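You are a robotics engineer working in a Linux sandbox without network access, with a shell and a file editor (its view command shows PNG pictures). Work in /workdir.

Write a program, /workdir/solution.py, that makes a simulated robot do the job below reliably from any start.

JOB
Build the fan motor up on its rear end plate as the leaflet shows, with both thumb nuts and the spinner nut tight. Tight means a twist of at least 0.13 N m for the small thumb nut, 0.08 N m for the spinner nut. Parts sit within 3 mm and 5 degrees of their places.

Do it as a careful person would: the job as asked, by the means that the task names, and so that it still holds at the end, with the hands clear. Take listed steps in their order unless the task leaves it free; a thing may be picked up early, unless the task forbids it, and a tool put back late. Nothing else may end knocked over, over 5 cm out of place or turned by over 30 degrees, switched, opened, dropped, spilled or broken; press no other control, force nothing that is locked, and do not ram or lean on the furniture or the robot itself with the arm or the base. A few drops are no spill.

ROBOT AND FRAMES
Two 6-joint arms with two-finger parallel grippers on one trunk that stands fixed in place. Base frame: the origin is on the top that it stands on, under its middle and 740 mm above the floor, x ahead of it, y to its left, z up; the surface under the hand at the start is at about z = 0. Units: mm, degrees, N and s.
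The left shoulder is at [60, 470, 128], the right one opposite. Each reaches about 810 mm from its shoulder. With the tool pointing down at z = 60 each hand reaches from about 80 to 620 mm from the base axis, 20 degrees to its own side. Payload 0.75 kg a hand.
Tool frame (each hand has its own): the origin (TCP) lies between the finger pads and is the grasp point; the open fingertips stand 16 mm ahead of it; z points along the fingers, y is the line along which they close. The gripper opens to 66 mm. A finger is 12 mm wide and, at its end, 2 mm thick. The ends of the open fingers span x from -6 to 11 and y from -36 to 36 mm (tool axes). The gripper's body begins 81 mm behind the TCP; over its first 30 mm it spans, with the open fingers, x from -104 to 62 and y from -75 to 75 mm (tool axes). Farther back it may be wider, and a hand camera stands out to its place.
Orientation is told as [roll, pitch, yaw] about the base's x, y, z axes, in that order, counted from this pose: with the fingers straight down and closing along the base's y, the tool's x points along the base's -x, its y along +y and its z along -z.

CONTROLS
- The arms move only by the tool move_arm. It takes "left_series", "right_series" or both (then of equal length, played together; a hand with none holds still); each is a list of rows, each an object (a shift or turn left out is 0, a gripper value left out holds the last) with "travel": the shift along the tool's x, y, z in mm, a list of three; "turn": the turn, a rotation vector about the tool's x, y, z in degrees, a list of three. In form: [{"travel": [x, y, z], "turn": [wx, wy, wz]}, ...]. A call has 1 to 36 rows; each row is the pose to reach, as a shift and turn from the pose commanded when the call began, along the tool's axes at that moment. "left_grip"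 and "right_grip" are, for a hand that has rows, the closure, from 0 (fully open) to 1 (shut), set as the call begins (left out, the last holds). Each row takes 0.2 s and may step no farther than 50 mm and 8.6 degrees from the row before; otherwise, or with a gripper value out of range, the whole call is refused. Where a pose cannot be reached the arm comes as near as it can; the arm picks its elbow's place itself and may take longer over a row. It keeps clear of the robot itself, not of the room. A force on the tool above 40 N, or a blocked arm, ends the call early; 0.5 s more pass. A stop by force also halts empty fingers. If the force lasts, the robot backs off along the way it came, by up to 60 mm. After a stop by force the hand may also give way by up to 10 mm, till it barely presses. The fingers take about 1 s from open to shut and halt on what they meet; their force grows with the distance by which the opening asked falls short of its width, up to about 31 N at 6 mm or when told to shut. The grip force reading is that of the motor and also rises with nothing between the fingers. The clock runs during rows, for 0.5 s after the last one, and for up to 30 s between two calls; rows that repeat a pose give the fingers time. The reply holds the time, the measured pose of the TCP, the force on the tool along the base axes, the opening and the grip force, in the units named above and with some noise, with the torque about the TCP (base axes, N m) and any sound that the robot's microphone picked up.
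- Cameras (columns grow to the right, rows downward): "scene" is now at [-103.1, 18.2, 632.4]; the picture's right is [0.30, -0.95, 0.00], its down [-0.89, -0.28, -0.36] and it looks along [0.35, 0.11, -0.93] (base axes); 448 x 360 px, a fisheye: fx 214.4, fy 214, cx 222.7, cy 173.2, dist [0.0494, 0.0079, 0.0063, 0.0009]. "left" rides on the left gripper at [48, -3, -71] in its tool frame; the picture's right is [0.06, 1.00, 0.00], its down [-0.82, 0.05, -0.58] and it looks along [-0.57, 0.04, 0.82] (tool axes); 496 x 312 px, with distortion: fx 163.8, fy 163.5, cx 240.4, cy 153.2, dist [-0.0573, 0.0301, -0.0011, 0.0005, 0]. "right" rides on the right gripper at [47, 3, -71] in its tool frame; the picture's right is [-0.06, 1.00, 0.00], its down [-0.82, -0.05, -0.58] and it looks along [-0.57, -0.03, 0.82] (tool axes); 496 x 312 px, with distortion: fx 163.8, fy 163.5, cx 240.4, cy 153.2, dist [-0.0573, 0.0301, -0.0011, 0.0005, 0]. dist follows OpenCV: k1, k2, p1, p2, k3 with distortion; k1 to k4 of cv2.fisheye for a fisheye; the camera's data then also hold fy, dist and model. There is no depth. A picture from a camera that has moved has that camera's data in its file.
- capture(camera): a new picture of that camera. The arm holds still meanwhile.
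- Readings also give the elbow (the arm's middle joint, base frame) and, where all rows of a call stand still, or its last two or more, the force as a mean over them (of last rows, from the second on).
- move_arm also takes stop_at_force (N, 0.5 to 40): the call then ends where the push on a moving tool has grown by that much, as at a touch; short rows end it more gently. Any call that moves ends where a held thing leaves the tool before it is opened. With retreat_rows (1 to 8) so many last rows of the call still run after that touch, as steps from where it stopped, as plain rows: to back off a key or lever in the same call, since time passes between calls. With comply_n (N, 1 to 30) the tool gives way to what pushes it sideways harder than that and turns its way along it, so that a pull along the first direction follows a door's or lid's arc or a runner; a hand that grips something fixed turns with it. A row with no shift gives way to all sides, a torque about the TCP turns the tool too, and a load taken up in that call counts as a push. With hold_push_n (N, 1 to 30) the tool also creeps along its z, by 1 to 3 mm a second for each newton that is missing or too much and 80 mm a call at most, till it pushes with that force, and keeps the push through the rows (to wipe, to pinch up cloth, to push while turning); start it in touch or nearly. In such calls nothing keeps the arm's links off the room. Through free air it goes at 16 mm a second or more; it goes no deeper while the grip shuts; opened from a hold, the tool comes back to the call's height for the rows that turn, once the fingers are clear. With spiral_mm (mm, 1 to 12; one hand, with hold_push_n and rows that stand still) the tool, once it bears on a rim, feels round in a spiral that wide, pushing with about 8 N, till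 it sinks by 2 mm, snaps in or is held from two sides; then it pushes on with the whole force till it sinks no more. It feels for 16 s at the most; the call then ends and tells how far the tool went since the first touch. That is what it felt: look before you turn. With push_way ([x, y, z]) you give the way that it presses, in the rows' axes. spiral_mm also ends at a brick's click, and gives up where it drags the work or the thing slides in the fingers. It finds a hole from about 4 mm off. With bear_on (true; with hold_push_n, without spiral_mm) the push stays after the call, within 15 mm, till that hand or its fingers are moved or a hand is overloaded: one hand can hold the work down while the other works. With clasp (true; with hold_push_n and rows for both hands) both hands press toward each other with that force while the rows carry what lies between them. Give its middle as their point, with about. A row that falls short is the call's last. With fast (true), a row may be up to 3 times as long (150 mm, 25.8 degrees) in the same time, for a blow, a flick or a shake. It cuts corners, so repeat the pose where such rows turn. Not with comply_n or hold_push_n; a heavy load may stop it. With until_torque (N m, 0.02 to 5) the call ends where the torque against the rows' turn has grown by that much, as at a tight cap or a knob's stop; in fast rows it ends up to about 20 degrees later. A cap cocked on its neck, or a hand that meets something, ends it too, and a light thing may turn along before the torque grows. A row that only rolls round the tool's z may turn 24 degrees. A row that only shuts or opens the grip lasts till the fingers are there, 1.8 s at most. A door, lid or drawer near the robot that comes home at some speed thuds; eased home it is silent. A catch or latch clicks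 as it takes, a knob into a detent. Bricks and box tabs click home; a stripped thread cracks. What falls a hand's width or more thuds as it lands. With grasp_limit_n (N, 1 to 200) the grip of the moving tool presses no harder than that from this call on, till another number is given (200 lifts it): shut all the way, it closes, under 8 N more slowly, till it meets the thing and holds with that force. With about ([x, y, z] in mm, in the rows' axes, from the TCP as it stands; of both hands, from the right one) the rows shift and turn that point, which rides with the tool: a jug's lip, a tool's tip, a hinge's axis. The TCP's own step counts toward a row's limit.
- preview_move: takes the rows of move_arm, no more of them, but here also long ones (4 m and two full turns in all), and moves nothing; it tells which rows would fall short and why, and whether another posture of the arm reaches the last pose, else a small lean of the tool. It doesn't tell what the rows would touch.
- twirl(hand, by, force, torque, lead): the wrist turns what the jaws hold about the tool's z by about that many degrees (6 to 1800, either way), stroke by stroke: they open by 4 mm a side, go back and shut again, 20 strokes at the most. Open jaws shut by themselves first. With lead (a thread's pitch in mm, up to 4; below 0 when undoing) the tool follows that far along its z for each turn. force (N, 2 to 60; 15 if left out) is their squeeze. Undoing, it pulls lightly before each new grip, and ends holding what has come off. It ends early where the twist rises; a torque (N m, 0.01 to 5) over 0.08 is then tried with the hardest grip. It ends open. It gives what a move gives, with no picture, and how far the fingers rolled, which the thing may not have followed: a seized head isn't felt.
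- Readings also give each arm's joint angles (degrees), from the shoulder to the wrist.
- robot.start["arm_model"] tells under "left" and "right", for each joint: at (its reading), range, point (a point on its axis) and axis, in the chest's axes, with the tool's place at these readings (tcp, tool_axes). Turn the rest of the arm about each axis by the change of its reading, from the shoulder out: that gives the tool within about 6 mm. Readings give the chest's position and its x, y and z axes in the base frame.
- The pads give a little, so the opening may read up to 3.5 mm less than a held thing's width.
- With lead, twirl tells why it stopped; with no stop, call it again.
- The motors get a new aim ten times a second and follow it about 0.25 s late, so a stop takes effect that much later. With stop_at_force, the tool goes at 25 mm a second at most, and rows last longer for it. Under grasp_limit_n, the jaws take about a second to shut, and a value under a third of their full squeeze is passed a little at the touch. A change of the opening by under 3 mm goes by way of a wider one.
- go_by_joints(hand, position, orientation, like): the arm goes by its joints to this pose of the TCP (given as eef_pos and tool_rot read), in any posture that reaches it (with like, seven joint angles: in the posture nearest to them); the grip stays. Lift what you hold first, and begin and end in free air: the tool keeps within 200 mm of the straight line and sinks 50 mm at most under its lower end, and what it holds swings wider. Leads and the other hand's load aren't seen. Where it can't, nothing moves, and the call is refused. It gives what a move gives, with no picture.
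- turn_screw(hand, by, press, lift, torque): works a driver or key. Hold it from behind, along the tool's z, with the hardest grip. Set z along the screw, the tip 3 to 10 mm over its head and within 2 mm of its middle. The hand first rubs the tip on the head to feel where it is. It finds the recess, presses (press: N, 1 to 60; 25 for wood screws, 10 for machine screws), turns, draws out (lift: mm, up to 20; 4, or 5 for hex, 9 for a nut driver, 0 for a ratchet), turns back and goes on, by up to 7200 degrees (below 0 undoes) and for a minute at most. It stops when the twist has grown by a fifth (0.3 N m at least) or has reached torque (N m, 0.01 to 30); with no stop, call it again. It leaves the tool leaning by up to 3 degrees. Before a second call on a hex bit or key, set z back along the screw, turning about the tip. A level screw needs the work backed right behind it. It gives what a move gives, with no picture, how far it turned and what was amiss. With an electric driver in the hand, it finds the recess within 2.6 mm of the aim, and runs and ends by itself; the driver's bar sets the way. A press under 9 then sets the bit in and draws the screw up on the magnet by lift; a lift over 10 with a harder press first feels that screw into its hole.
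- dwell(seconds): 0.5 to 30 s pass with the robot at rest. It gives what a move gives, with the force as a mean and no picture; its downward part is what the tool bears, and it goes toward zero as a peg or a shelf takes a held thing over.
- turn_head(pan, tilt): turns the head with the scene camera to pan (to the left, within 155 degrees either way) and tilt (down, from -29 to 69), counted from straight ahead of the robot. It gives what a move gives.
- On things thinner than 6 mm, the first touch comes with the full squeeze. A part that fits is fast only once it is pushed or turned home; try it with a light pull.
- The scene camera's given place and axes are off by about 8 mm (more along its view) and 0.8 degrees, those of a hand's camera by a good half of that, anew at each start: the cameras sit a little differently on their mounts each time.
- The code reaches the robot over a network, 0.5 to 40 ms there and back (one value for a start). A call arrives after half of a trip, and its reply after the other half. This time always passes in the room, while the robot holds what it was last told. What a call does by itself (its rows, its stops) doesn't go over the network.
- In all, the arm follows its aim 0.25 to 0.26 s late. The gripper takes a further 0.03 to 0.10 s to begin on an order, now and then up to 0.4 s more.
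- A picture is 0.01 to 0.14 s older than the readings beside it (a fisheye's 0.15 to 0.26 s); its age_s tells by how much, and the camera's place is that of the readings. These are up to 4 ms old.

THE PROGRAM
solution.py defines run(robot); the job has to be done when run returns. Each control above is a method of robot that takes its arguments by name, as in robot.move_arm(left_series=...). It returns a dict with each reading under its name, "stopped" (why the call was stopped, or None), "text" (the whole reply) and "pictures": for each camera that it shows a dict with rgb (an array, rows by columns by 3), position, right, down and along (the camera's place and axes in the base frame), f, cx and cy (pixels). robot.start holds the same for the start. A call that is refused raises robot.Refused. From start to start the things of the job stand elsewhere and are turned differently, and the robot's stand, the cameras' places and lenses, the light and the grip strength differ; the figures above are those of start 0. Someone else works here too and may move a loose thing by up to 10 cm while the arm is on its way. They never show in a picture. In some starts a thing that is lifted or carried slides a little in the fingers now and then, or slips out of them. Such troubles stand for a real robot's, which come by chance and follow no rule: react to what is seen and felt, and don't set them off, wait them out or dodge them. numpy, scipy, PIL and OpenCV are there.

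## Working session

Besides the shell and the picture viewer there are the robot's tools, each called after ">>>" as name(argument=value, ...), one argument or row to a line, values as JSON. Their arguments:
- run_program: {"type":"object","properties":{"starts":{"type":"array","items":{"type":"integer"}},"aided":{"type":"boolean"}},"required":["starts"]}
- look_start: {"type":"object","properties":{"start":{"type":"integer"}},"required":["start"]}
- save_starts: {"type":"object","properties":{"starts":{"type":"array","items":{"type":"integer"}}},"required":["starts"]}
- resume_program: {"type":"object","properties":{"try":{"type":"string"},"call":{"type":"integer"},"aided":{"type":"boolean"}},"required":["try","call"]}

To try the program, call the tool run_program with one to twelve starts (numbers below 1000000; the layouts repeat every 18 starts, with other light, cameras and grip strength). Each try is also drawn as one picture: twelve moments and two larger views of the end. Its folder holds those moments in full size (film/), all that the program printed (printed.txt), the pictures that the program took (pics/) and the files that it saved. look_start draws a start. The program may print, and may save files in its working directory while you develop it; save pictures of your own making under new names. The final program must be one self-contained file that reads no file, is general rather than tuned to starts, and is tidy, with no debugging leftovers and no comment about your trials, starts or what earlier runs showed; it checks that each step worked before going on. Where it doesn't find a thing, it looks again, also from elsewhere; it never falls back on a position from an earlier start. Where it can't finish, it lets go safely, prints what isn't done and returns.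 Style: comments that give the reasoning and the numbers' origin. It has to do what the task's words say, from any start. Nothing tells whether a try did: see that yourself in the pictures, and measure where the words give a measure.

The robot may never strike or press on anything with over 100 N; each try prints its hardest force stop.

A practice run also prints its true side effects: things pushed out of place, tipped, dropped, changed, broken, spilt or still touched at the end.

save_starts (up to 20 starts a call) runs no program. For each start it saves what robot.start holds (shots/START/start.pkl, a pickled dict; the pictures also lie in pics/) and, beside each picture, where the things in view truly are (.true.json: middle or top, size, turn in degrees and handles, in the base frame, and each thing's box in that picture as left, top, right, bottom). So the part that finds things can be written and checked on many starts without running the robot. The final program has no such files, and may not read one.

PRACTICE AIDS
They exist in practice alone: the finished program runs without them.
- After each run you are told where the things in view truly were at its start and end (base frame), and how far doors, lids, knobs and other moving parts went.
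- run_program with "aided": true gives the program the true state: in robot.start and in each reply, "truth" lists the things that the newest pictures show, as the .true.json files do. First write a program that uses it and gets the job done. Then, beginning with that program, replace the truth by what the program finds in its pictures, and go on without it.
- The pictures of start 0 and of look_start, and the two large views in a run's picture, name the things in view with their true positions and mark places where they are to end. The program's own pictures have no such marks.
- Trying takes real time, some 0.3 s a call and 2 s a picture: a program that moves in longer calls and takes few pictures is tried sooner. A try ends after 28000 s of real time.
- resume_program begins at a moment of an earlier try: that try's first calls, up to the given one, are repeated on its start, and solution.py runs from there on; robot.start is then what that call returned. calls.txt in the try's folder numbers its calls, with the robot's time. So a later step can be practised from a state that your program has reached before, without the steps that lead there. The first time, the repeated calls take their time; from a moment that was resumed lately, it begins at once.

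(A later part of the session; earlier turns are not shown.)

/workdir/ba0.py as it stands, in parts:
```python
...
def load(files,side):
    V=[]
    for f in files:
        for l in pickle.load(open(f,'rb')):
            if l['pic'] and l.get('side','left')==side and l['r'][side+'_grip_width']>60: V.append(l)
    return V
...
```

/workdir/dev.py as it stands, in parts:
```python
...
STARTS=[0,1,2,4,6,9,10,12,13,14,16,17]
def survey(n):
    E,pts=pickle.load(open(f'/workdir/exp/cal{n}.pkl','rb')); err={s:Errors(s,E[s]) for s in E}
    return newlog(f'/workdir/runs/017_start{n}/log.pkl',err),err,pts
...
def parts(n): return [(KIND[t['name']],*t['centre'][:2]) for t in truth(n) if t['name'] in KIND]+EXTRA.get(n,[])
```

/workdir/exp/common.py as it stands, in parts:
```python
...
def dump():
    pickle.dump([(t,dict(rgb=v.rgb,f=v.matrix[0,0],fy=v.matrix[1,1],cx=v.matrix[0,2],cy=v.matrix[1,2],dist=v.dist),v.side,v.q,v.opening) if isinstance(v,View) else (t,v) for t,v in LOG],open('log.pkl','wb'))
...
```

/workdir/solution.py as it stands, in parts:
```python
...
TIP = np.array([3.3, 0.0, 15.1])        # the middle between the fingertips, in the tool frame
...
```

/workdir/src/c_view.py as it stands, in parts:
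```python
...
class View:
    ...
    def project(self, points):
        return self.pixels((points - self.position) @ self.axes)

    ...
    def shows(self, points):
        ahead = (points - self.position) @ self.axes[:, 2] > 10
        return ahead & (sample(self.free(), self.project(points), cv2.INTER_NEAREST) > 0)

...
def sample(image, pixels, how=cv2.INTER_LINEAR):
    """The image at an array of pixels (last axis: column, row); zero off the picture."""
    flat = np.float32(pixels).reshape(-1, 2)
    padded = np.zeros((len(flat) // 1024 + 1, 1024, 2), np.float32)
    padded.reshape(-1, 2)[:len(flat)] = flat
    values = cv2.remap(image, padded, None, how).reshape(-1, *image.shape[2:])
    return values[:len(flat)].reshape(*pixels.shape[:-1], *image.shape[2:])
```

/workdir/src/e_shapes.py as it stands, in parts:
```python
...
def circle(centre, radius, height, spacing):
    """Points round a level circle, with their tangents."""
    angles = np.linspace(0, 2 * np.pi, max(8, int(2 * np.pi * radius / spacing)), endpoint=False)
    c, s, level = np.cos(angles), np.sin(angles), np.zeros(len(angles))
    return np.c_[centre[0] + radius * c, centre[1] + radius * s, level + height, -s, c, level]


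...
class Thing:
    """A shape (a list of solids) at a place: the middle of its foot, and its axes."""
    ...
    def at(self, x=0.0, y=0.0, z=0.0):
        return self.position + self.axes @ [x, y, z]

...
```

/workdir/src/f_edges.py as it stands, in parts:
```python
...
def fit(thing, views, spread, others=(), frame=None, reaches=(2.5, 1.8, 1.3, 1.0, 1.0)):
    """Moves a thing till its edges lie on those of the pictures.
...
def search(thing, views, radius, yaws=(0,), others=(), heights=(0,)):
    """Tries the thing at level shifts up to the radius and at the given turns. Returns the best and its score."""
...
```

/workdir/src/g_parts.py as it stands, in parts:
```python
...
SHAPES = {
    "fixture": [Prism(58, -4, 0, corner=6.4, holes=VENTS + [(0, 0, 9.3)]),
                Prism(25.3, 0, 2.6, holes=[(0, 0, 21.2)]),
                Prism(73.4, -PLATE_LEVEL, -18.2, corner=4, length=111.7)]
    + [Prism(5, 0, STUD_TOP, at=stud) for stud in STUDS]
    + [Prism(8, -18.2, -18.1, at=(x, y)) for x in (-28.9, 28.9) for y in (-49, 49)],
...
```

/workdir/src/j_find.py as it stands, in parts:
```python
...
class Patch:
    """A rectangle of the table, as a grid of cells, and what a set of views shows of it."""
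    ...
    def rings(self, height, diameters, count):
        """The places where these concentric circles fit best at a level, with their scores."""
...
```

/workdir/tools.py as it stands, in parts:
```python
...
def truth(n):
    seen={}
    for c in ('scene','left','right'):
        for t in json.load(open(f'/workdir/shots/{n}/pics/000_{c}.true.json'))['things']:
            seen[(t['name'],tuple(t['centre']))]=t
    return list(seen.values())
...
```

View /workdir/v/a.png

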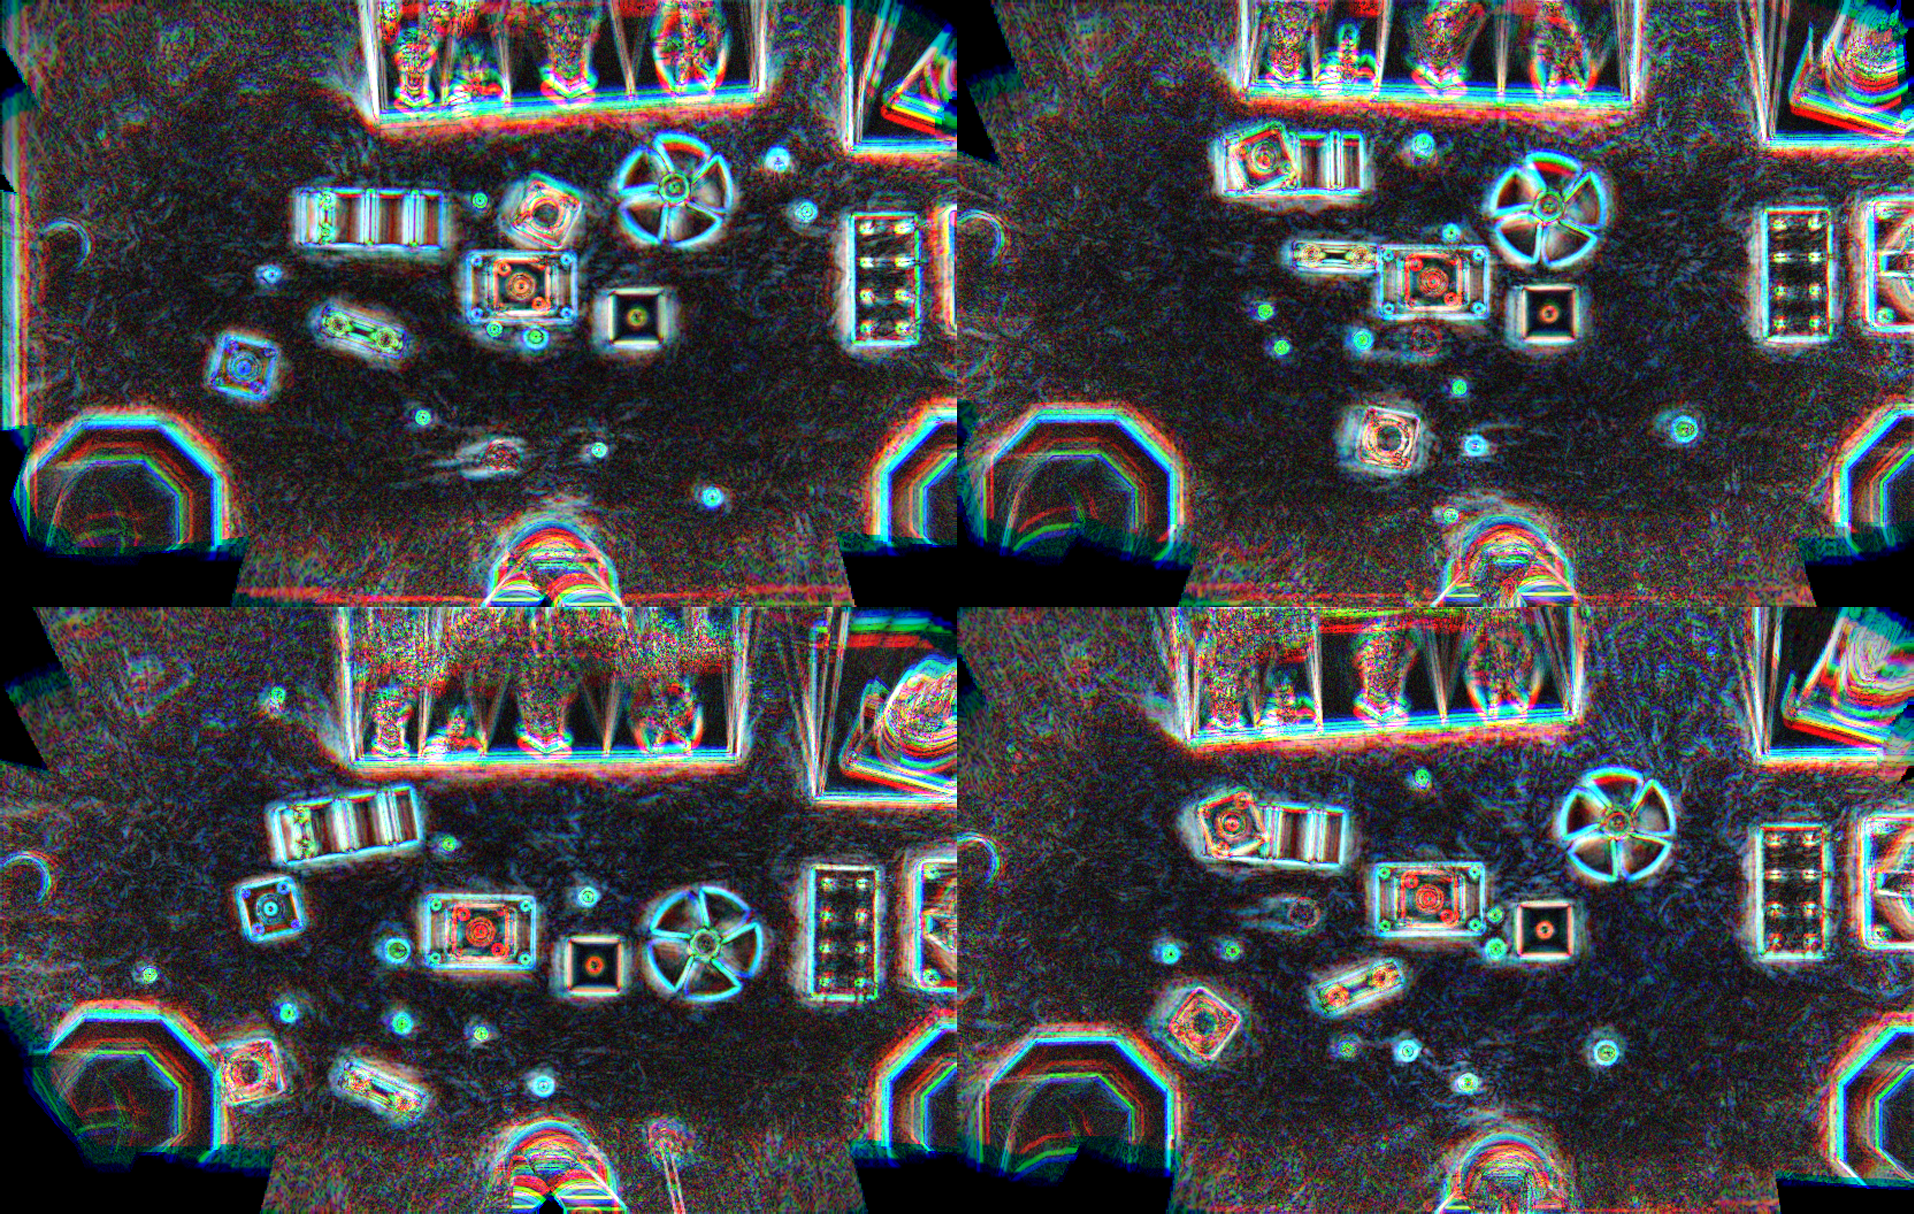

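```bash
cd /workdir && cat > t5.py <<'E'
from dev import *
RINGS={'fixture':(30,33,(24,9.3)),'stator':(0,33,(49,34.4)),'impeller':(0,20,(28,7.5)),'rotor':(0,45,(30,)),'plate':(0,9,(25.4,9.6)),'bearing':(17,24,(22,12.2)),'spinner':(0,9,(23.4,)),'collar':(0,9,(17.8,6.2)),'spacer':(0,13,(13.8,7.8)),'nut':(0,13,(16.5,6.5)),'sleeve':(0,16,(11.9,6.4)),'washer':(17,20,(14.4,7))}
SK={'fixture':(36,0),'stator':(42,34),'impeller':(20,21),'rotor':(20,45),'plate':(36,7),'bearing':(15,7),'spinner':(14,18),'collar':(12,8),'spacer':(10.5,11),'nut':(11.5,13),'sleeve':(9,14),'washer':(10.7,2)}
def best_views(V,p,k=6):
    W=[v for v in V if v.shows(p+np.array([[12,0,0],[-12,0,0],[0,12,0],[0,-12,0.]])).all()]
    return sorted(W,key=lambda v:np.linalg.norm(v.position-p))[:k]
def table(v):
    if not hasattr(v,'_t'):
        g=np.array([(x,y,0.) for x in range(40,460,10) for y in range(-280,540,10)]); g=g[np.linalg.norm(g[:,:2]-v.position[:2],axis=1)<1.0*v.position[2]]; g=g[v.shows(g)]
        v._t=np.median(sample(v.rgb,v.project(g)),0)
    return v._t
n=int(sys.argv[1]); out=[]
V,err,_=survey(n); t=time.time(); p=Patch(V,(-40,-440),(620,600)); T=parts(n)
for k,(foot,h,d) in RINGS.items():
    for q,s in p.rings(h,d,22 if k in('sleeve','washer','spacer','nut') else 6):
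        th=Thing(SHAPES[k],(*q,foot+1.)); W=best_views(V,th.at(z=h-foot))
        if len(W)<2: continue
        if k in('stator','plate'): th,sc=search(th,W[:3],2,yaws=range(0,180,6))
        else: th,sc=search(th,W,2)
        th,sh=fit(th,W,[2,2,1.5,0,0,3],reaches=(1.5,1,1)); sc=search(th,W,0.1)[1]
        pts=circle((0,0),SK[k][0]/2,SK[k][1],2)[:,:3]@th.axes.T+th.position
        c=np.median([np.log((sample(v.rgb,v.project(pts)).mean(0)+8)/(table(v)+8)) for v in W],0)
        near=[x[0] for x in T if np.linalg.norm(q-x[1:])<14]
        out.append((n,k,near,th.position,s,sc,sh,np.array([c[0]-c[1],c[2]-c[1],c.mean()])))
pickle.dump(out,open(f'exp/cand{n}.pkl','wb')); print(n,time.time()-t)
E
for n in 0 1 2 4 6 9 10 12 13 14 16 17; do echo $n; done | OMP_NUM_THREADS=1 xargs -P2 -n1 python t5.py | tr '\n' ' '
cat > t6.py <<'E'
from dev import *
C=sum([pickle.load(open(f'exp/cand{n}.pkl','rb')) for n in STARTS],[])
for k in SHAPES:
    T=[c for c in C if c[1]==k and (k in c[2] or k=='fixture' and c[5]>.45)]
    X=np.array([np.r_[c[4:7],c[7],c[3][2]] for c in T]); print(k,len(T),'min',X.min(0),'med',np.median(X,0),'max',X.max(0))
    m=np.median(X,0); 
    F=[c for c in C if c[1]==k and not(k in c[2] or k=='fixture' and c[5]>.45) and c[5]>X[:,1].min()-.08]
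    F.sort(key=lambda c:np.linalg.norm((c[7]-m[3:6])*[1,1,.3])-2*c[5])
    for c in F[:4]: print('     F',c[0],c[2],c[3].round(),np.r_[c[4:7],c[7]])
E
python t6.py
```

```text
0 34.16048312187195 1 35.3934268951416 2 37.4867844581604 4 36.947521448135376 6 36.19601655006409 9 37.65025568008423 10 31.237637996673584 12 31.730634450912476 13 32.772522926330566 14 33.50856304168701 16 34.84033226966858 17 33.517094373703 fixture 12 min [ 0.45  0.66  0.65 -0.15  0.15  0.32 28.46] med [ 0.55  0.69  0.68 -0.1   0.19  0.42 31.26] max [ 0.64  0.73  0.74 -0.07  0.24  0.55 33.95]
bearing 24 min [ 0.49  0.5   0.37 -0.09  0.13 -0.7  16.18] med [ 0.6   0.67  0.57 -0.08  0.17 -0.25 18.15] max [ 0.67  0.78  0.66 -0.05  0.2  -0.08 20.14]
     F 13 ['spinner'] [ 350. -272.   14.] [ 0.5   0.64  0.33  0.    0.05 -0.9 ]
     F 1 [] [309.  84.  20.] [ 0.43  0.6   0.38 -0.11  0.19  0.34]
     F 2 [] [290.  13.  19.] [ 0.43  0.6   0.32 -0.13  0.19  0.34]
     F 10 [] [313.  81.  20.] [ 0.43  0.6   0.39 -0.11  0.19  0.38]
sleeve 44 min [ 0.34  0.51  0.4  -0.14  0.06 -0.06 -2.17] med [ 0.62  0.68  0.69 -0.09  0.16  0.23  0.65] max [ 0.75  0.73  0.8  -0.02  0.2   0.45  4.52]
     F 6 [] [197. -86.   3.] [ 0.57  0.66  0.35 -0.08  0.17  0.14]
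     F 1 ['plate'] [240. 118.   0.] [ 0.75  0.66  0.38 -0.1   0.18  0.09]
     F 4 ['plate'] [421. 121.   2.] [ 0.82  0.65  0.38 -0.11  0.15  0.11]
     F 1 [] [263. 102.   3.] [ 0.71  0.66  0.32 -0.1   0.17  0.03]
stator 12 min [ 0.46  0.49  0.48  0.29 -0.31 -0.62 -2.51] med [ 0.61  0.57  0.55  0.38 -0.26 -0.36  0.29] max [ 0.64  0.61  0.58  0.43 -0.12 -0.26  4.3 ]
     F 9 ['plate'] [444. 266.  -2.] [ 0.27  0.46  0.38 -0.09  0.14  0.26]
     F 17 ['plate'] [385. 297.   1.] [ 0.27  0.41  0.3  -0.1   0.16  0.27]
     F 0 [] [305.  84.   2.] [ 0.26  0.42  0.29 -0.09  0.19  0.38]
     F 13 [] [264.  37.   2.] [ 0.23  0.41  0.25 -0.1   0.19  0.38]
rotor 12 min [ 0.4   0.44  0.37 -0.14  0.14 -0.2  -1.36] med [ 0.49  0.55  0.53 -0.09  0.17  0.1   0.9 ] max [ 0.56  0.6   0.68 -0.06  0.2   0.27  1.95]
     F 0 [] [535.  56.   1.] [ 0.33  0.39  0.32 -0.06  0.11 -0.23]
     F 2 [] [541. -16.   1.] [ 0.35  0.38  0.25 -0.04  0.09 -0.27]
     F 6 [] [529.  80.   3.] [ 0.32  0.37  0.25 -0.02  0.13 -0.32]
     F 4 [] [546. -10.   1.] [ 0.35  0.37  0.26 -0.04  0.09 -0.34]
spacer 11 min [ 0.5   0.6   0.44  0.35  0.03 -0.62 -0.68] med [ 0.6   0.63  0.59  0.7   0.1  -0.33  0.84] max [ 0.69  0.69  0.68  0.95  0.13 -0.18  3.8 ]
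     F 4 ['nut'] [ 304. -166.    1.] [ 0.71  0.78  0.5  -0.01 -0.37  0.27]
     F 2 ['sleeve'] [261.  62.   3.] [ 0.59  0.69  0.58 -0.09  0.17  0.1 ]
     F 1 ['nut'] [ 220. -115.    2.] [ 0.65  0.72  0.45 -0.03 -0.34  0.32]
     F 1 ['sleeve'] [ 294. -110.    2.] [ 0.45  0.69  0.45 -0.09  0.17  0.29]
plate 9 min [ 0.33  0.64  0.51 -0.13  0.14  0.12 -1.93] med [ 0.46  0.73  0.72 -0.12  0.18  0.38  3.56] max [ 0.64  0.77  0.84 -0.09  0.21  0.53 11.54]
washer 23 min [ 0.34  0.51  0.22 -0.13 -0.09 -0.78 14.79] med [ 0.56  0.64  0.68 -0.01  0.07 -0.45 17.78] max [ 0.73  0.77  0.84  0.1   0.18  0.58 21.15]
     F 1 ['sleeve'] [ 293. -110.   17.] [ 0.59  0.78  0.57 -0.08  0.15  0.31]
     F 6 ['sleeve'] [364.  74.  16.] [ 0.49  0.77  0.57 -0.08  0.16  0.26]
     F 6 ['sleeve'] [215. 199.  16.] [ 0.48  0.77  0.57 -0.1   0.15  0.31]
     F 9 ['sleeve'] [197.  53.  17.] [ 0.6   0.74  0.51 -0.08  0.14  0.2 ]
nut 20 min [ 0.47  0.58  0.46 -0.12 -0.59 -0.49 -1.62] med [ 0.67  0.71  0.75  0.02 -0.4   0.16  1.52] max [ 0.83  0.8   0.85  0.14 -0.11  0.36  4.76]
     F 16 [] [149. 123.  -1.] [ 0.77  0.7   0.74  0.06 -0.48  0.1 ]
     F 12 [] [166. 162.   2.] [ 0.58  0.69  0.73  0.06 -0.46  0.05]
     F 2 [] [  78. -175.   -1.] [ 0.71  0.66  0.61  0.12 -0.51 -0.38]
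     F 6 ['washer'] [426. 220.   3.] [ 0.53  0.59  0.6   0.08 -0.15 -0.8 ]
collar 10 min [ 0.64  0.66  0.74 -0.55  0.53 -0.17 -1.43] med [ 0.72  0.72  0.83 -0.38  0.59 -0.03  0.59] max [ 0.78  0.76  0.89 -0.24  0.71  0.09  5.27]
     F 9 [] [135.  37.   1.] [ 0.76  0.75  0.79 -0.36  0.59 -0.1 ]
     F 12 [] [98.  9.  3.] [ 0.74  0.74  0.84 -0.4   0.62 -0.15]
     F 13 [] [337. 358.  -1.] [ 0.45  0.61  0.39 -0.11  0.17  0.39]
     F 12 ['nut'] [304. -40.   5.] [ 0.52  0.73  0.61 -0.08 -0.15  0.28]
impeller 12 min [ 0.42  0.52  0.53 -0.96  0.19 -0.17 -1.63] med [ 0.68  0.64  0.73 -0.75  0.21 -0.04  1.05] max [ 0.72  0.73  0.8  -0.46  0.23  0.07  5.02]
     F 0 ['plate'] [372. 105.  -3.] [ 0.55  0.55  0.54 -0.11  0.17  0.39]
     F 10 ['plate'] [361. 293.   2.] [ 0.46  0.53  0.48 -0.14  0.19  0.45]
     F 16 ['plate'] [343. 308.   0.] [ 0.57  0.53  0.45 -0.11  0.18  0.21]
     F 6 [] [308.  31.   3.] [ 0.37  0.54  0.47 -0.11  0.21  0.51]
spinner 12 min [ 0.52  0.66  0.7  -0.1   0.1  -1.09 -1.54] med [ 0.6   0.74  0.8  -0.05  0.16 -0.86  0.95] max [ 0.73  0.81  0.84  0.    0.19 -0.48  3.53]
     F 14 ['bearing'] [188. 135.   2.] [ 0.39  0.64  0.46 -0.08  0.17  0.08]
     F 9 ['bearing'] [342. 217.   2.] [ 0.38  0.63  0.51 -0.07  0.19  0.06]
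numpy/_core/fromnumeric.py:3860: RuntimeWarning: Mean of empty slice.
  return _methods._mean(a, axis=axis, dtype=dtype,
numpy/_core/_methods.py:136: RuntimeWarning: invalid value encountered in divide
  ret = um.true_divide(
```

```bash
cd /workdir
python -c "
import cv2; i=cv2.imread('runs/015_start1/film.png'); print(i.shape); cv2.imwrite('v/a.png',i[int(i.shape[0]*.55):])"; grep -n -A6 "^nut on" runs/015_start1/printed.txt | head -22 | cut -c1-1100; grep -A1 "^press\|^spiral" runs/015_start1/printed.txt | grep foot-goal | tr '\n' ' '
```

```text
(1000, 1280, 3)
175:nut on tip [331.75  59.61  99.44] rot [ 0.16 -0.1 ] F [0.5, 0.3, 7.6] w 15.8 30.8 t 565.9 
176-0 w 14.5 off [ -0.73   2.33 -10.35] [3.2, -3.5, 5.3] t 571.8 
177-8 w 16.5 off [-0.34  0.86 -2.39] [-1.0, 2.6, 0.1] t 628.6 
178-16 w 16.5 off [ 0.06 -0.08 -1.44] [2.0, -4.5, 2.3] t 677.5 
179-24 w 16.4 off [ 0.42 -2.33 -2.2 ] [-1.1, -0.4, -0.2] t 734.4 
180-32 w 15.6 off [ 0.12 -0.63  0.84] [2.0, -5.1, 1.1] t 784.7 
181-40 w 16.1 off [ 0.01  0.08 -1.54] [2.0, -6.8, 0.5] t 835.8 
--
200:nut on tip [282.29 105.08 105.91] rot [-0.25  0.08] F [-0.2, 0.6, 10.0] w 15.7 30.9 t 1067.6 
201-0 w 5.7 off [-0.5   0.61 -5.51] [-2.3, 1.2, 4.0] t 1074.4 
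202-8 w 5.7 off [-1.38  4.85 -2.45] [1.6, -1.3, 1.5] t 1132.5 
203-15 w 5.7 off [-2.02  5.92 -2.16] [1.5, -2.1, 0.1] t 1186.5 stopped in row 4 (left hand): the held thing left the tool; the commanded pose is now the measured one
204-0:67 m0.15 1:67 m0.12 2:67 m0.15 3:67 m0.15 4:67 m0.17 5:67 m0.15 6:67 m0.09 7:68 m0.10 8:67 m0.08 9:67 m0.16 10:67 m0.14 11:67 m0.15 12:67 m0.15 13:67 m0.14 14:67 m0.08 15:66 m-0.10
205-tighten 15 16.1 2.3:0.15 5.1:0.16 8.2:0.11 11.1:0.16 14.2:0.12 17.5:0.14 20.5:0.09 23.3:0.13 26.4:0.12 29.5:0.11 32.4:0.10 35.3:0.17 38.6:0.11 41.5:0.14 44.6:0.15 47.3:0.13 50.5:0.08 53.6:0.11 56.4:0.12 59.2:0.13
206-
foot-goal [ 0.06 -0.25 -0.31] foot-goal [ 0.19 -0.4  36.45] foot-goal [ 0.07 -0.51 18.8 ] foot-goal [ 0.2  -0.12  7.95] foot-goal [ 0.08 -0.37 -0.07] foot-goal [-0.51  0.7  20.76] foot-goal [-0.23  0.31  2.99] foot-goal [-0.39  0.38  0.36] foot-goal [ 0.03  0.53 12.41] foot-goal [ 0.19  0.32 -0.52] foot-goal [-1.22 -0.88  8.33] foot-goal [-1.41 -0.87 -0.3 ] foot-goal [-0.08 -0.52 16.07] foot-goal [-0.23 -0.81 -0.5 ] foot-goal [-1.48 -0.29 13.05] foot-goal [-1.23 -0.8  -0.92] foot-goal [ 0.03 -0.53  5.92] foot-goal [ 0.21 -0.89  0.16] foot-goal [-0.01 -0.41 26.75] foot-goal [-0.   -0.19 16.51] foot-goal [-0.09 -0.28  8.48] foot-goal [ 0.02 -0.36  2.76] foot-goal [ 0.02 -0.16  0.05] foot-goal [ 0.01 -0.37 13.69] foot-goal [-0.11 -0.55  1.16] foot-goal [ 0.29 -0.48  6.17] foot-goal [ 0.52 -1.13  1.52] foot-goal [ 0.4  -0.92  1.64] foot-goal [-0.01  0.14  5.84] foot-goal [ 0.12 -0.27  3.31] foot-goal [ 0.   -0.05  3.43] foot-goal [0.56 0.64 3.29] foot-goal [-0.33 -0.7   6.09] foot-goal [ 0.05 -1.02 -2.47] foot-goal [-0.14 -1.35  3.99] foot-goal [ 0.06 -2.03 -1.24] 
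```

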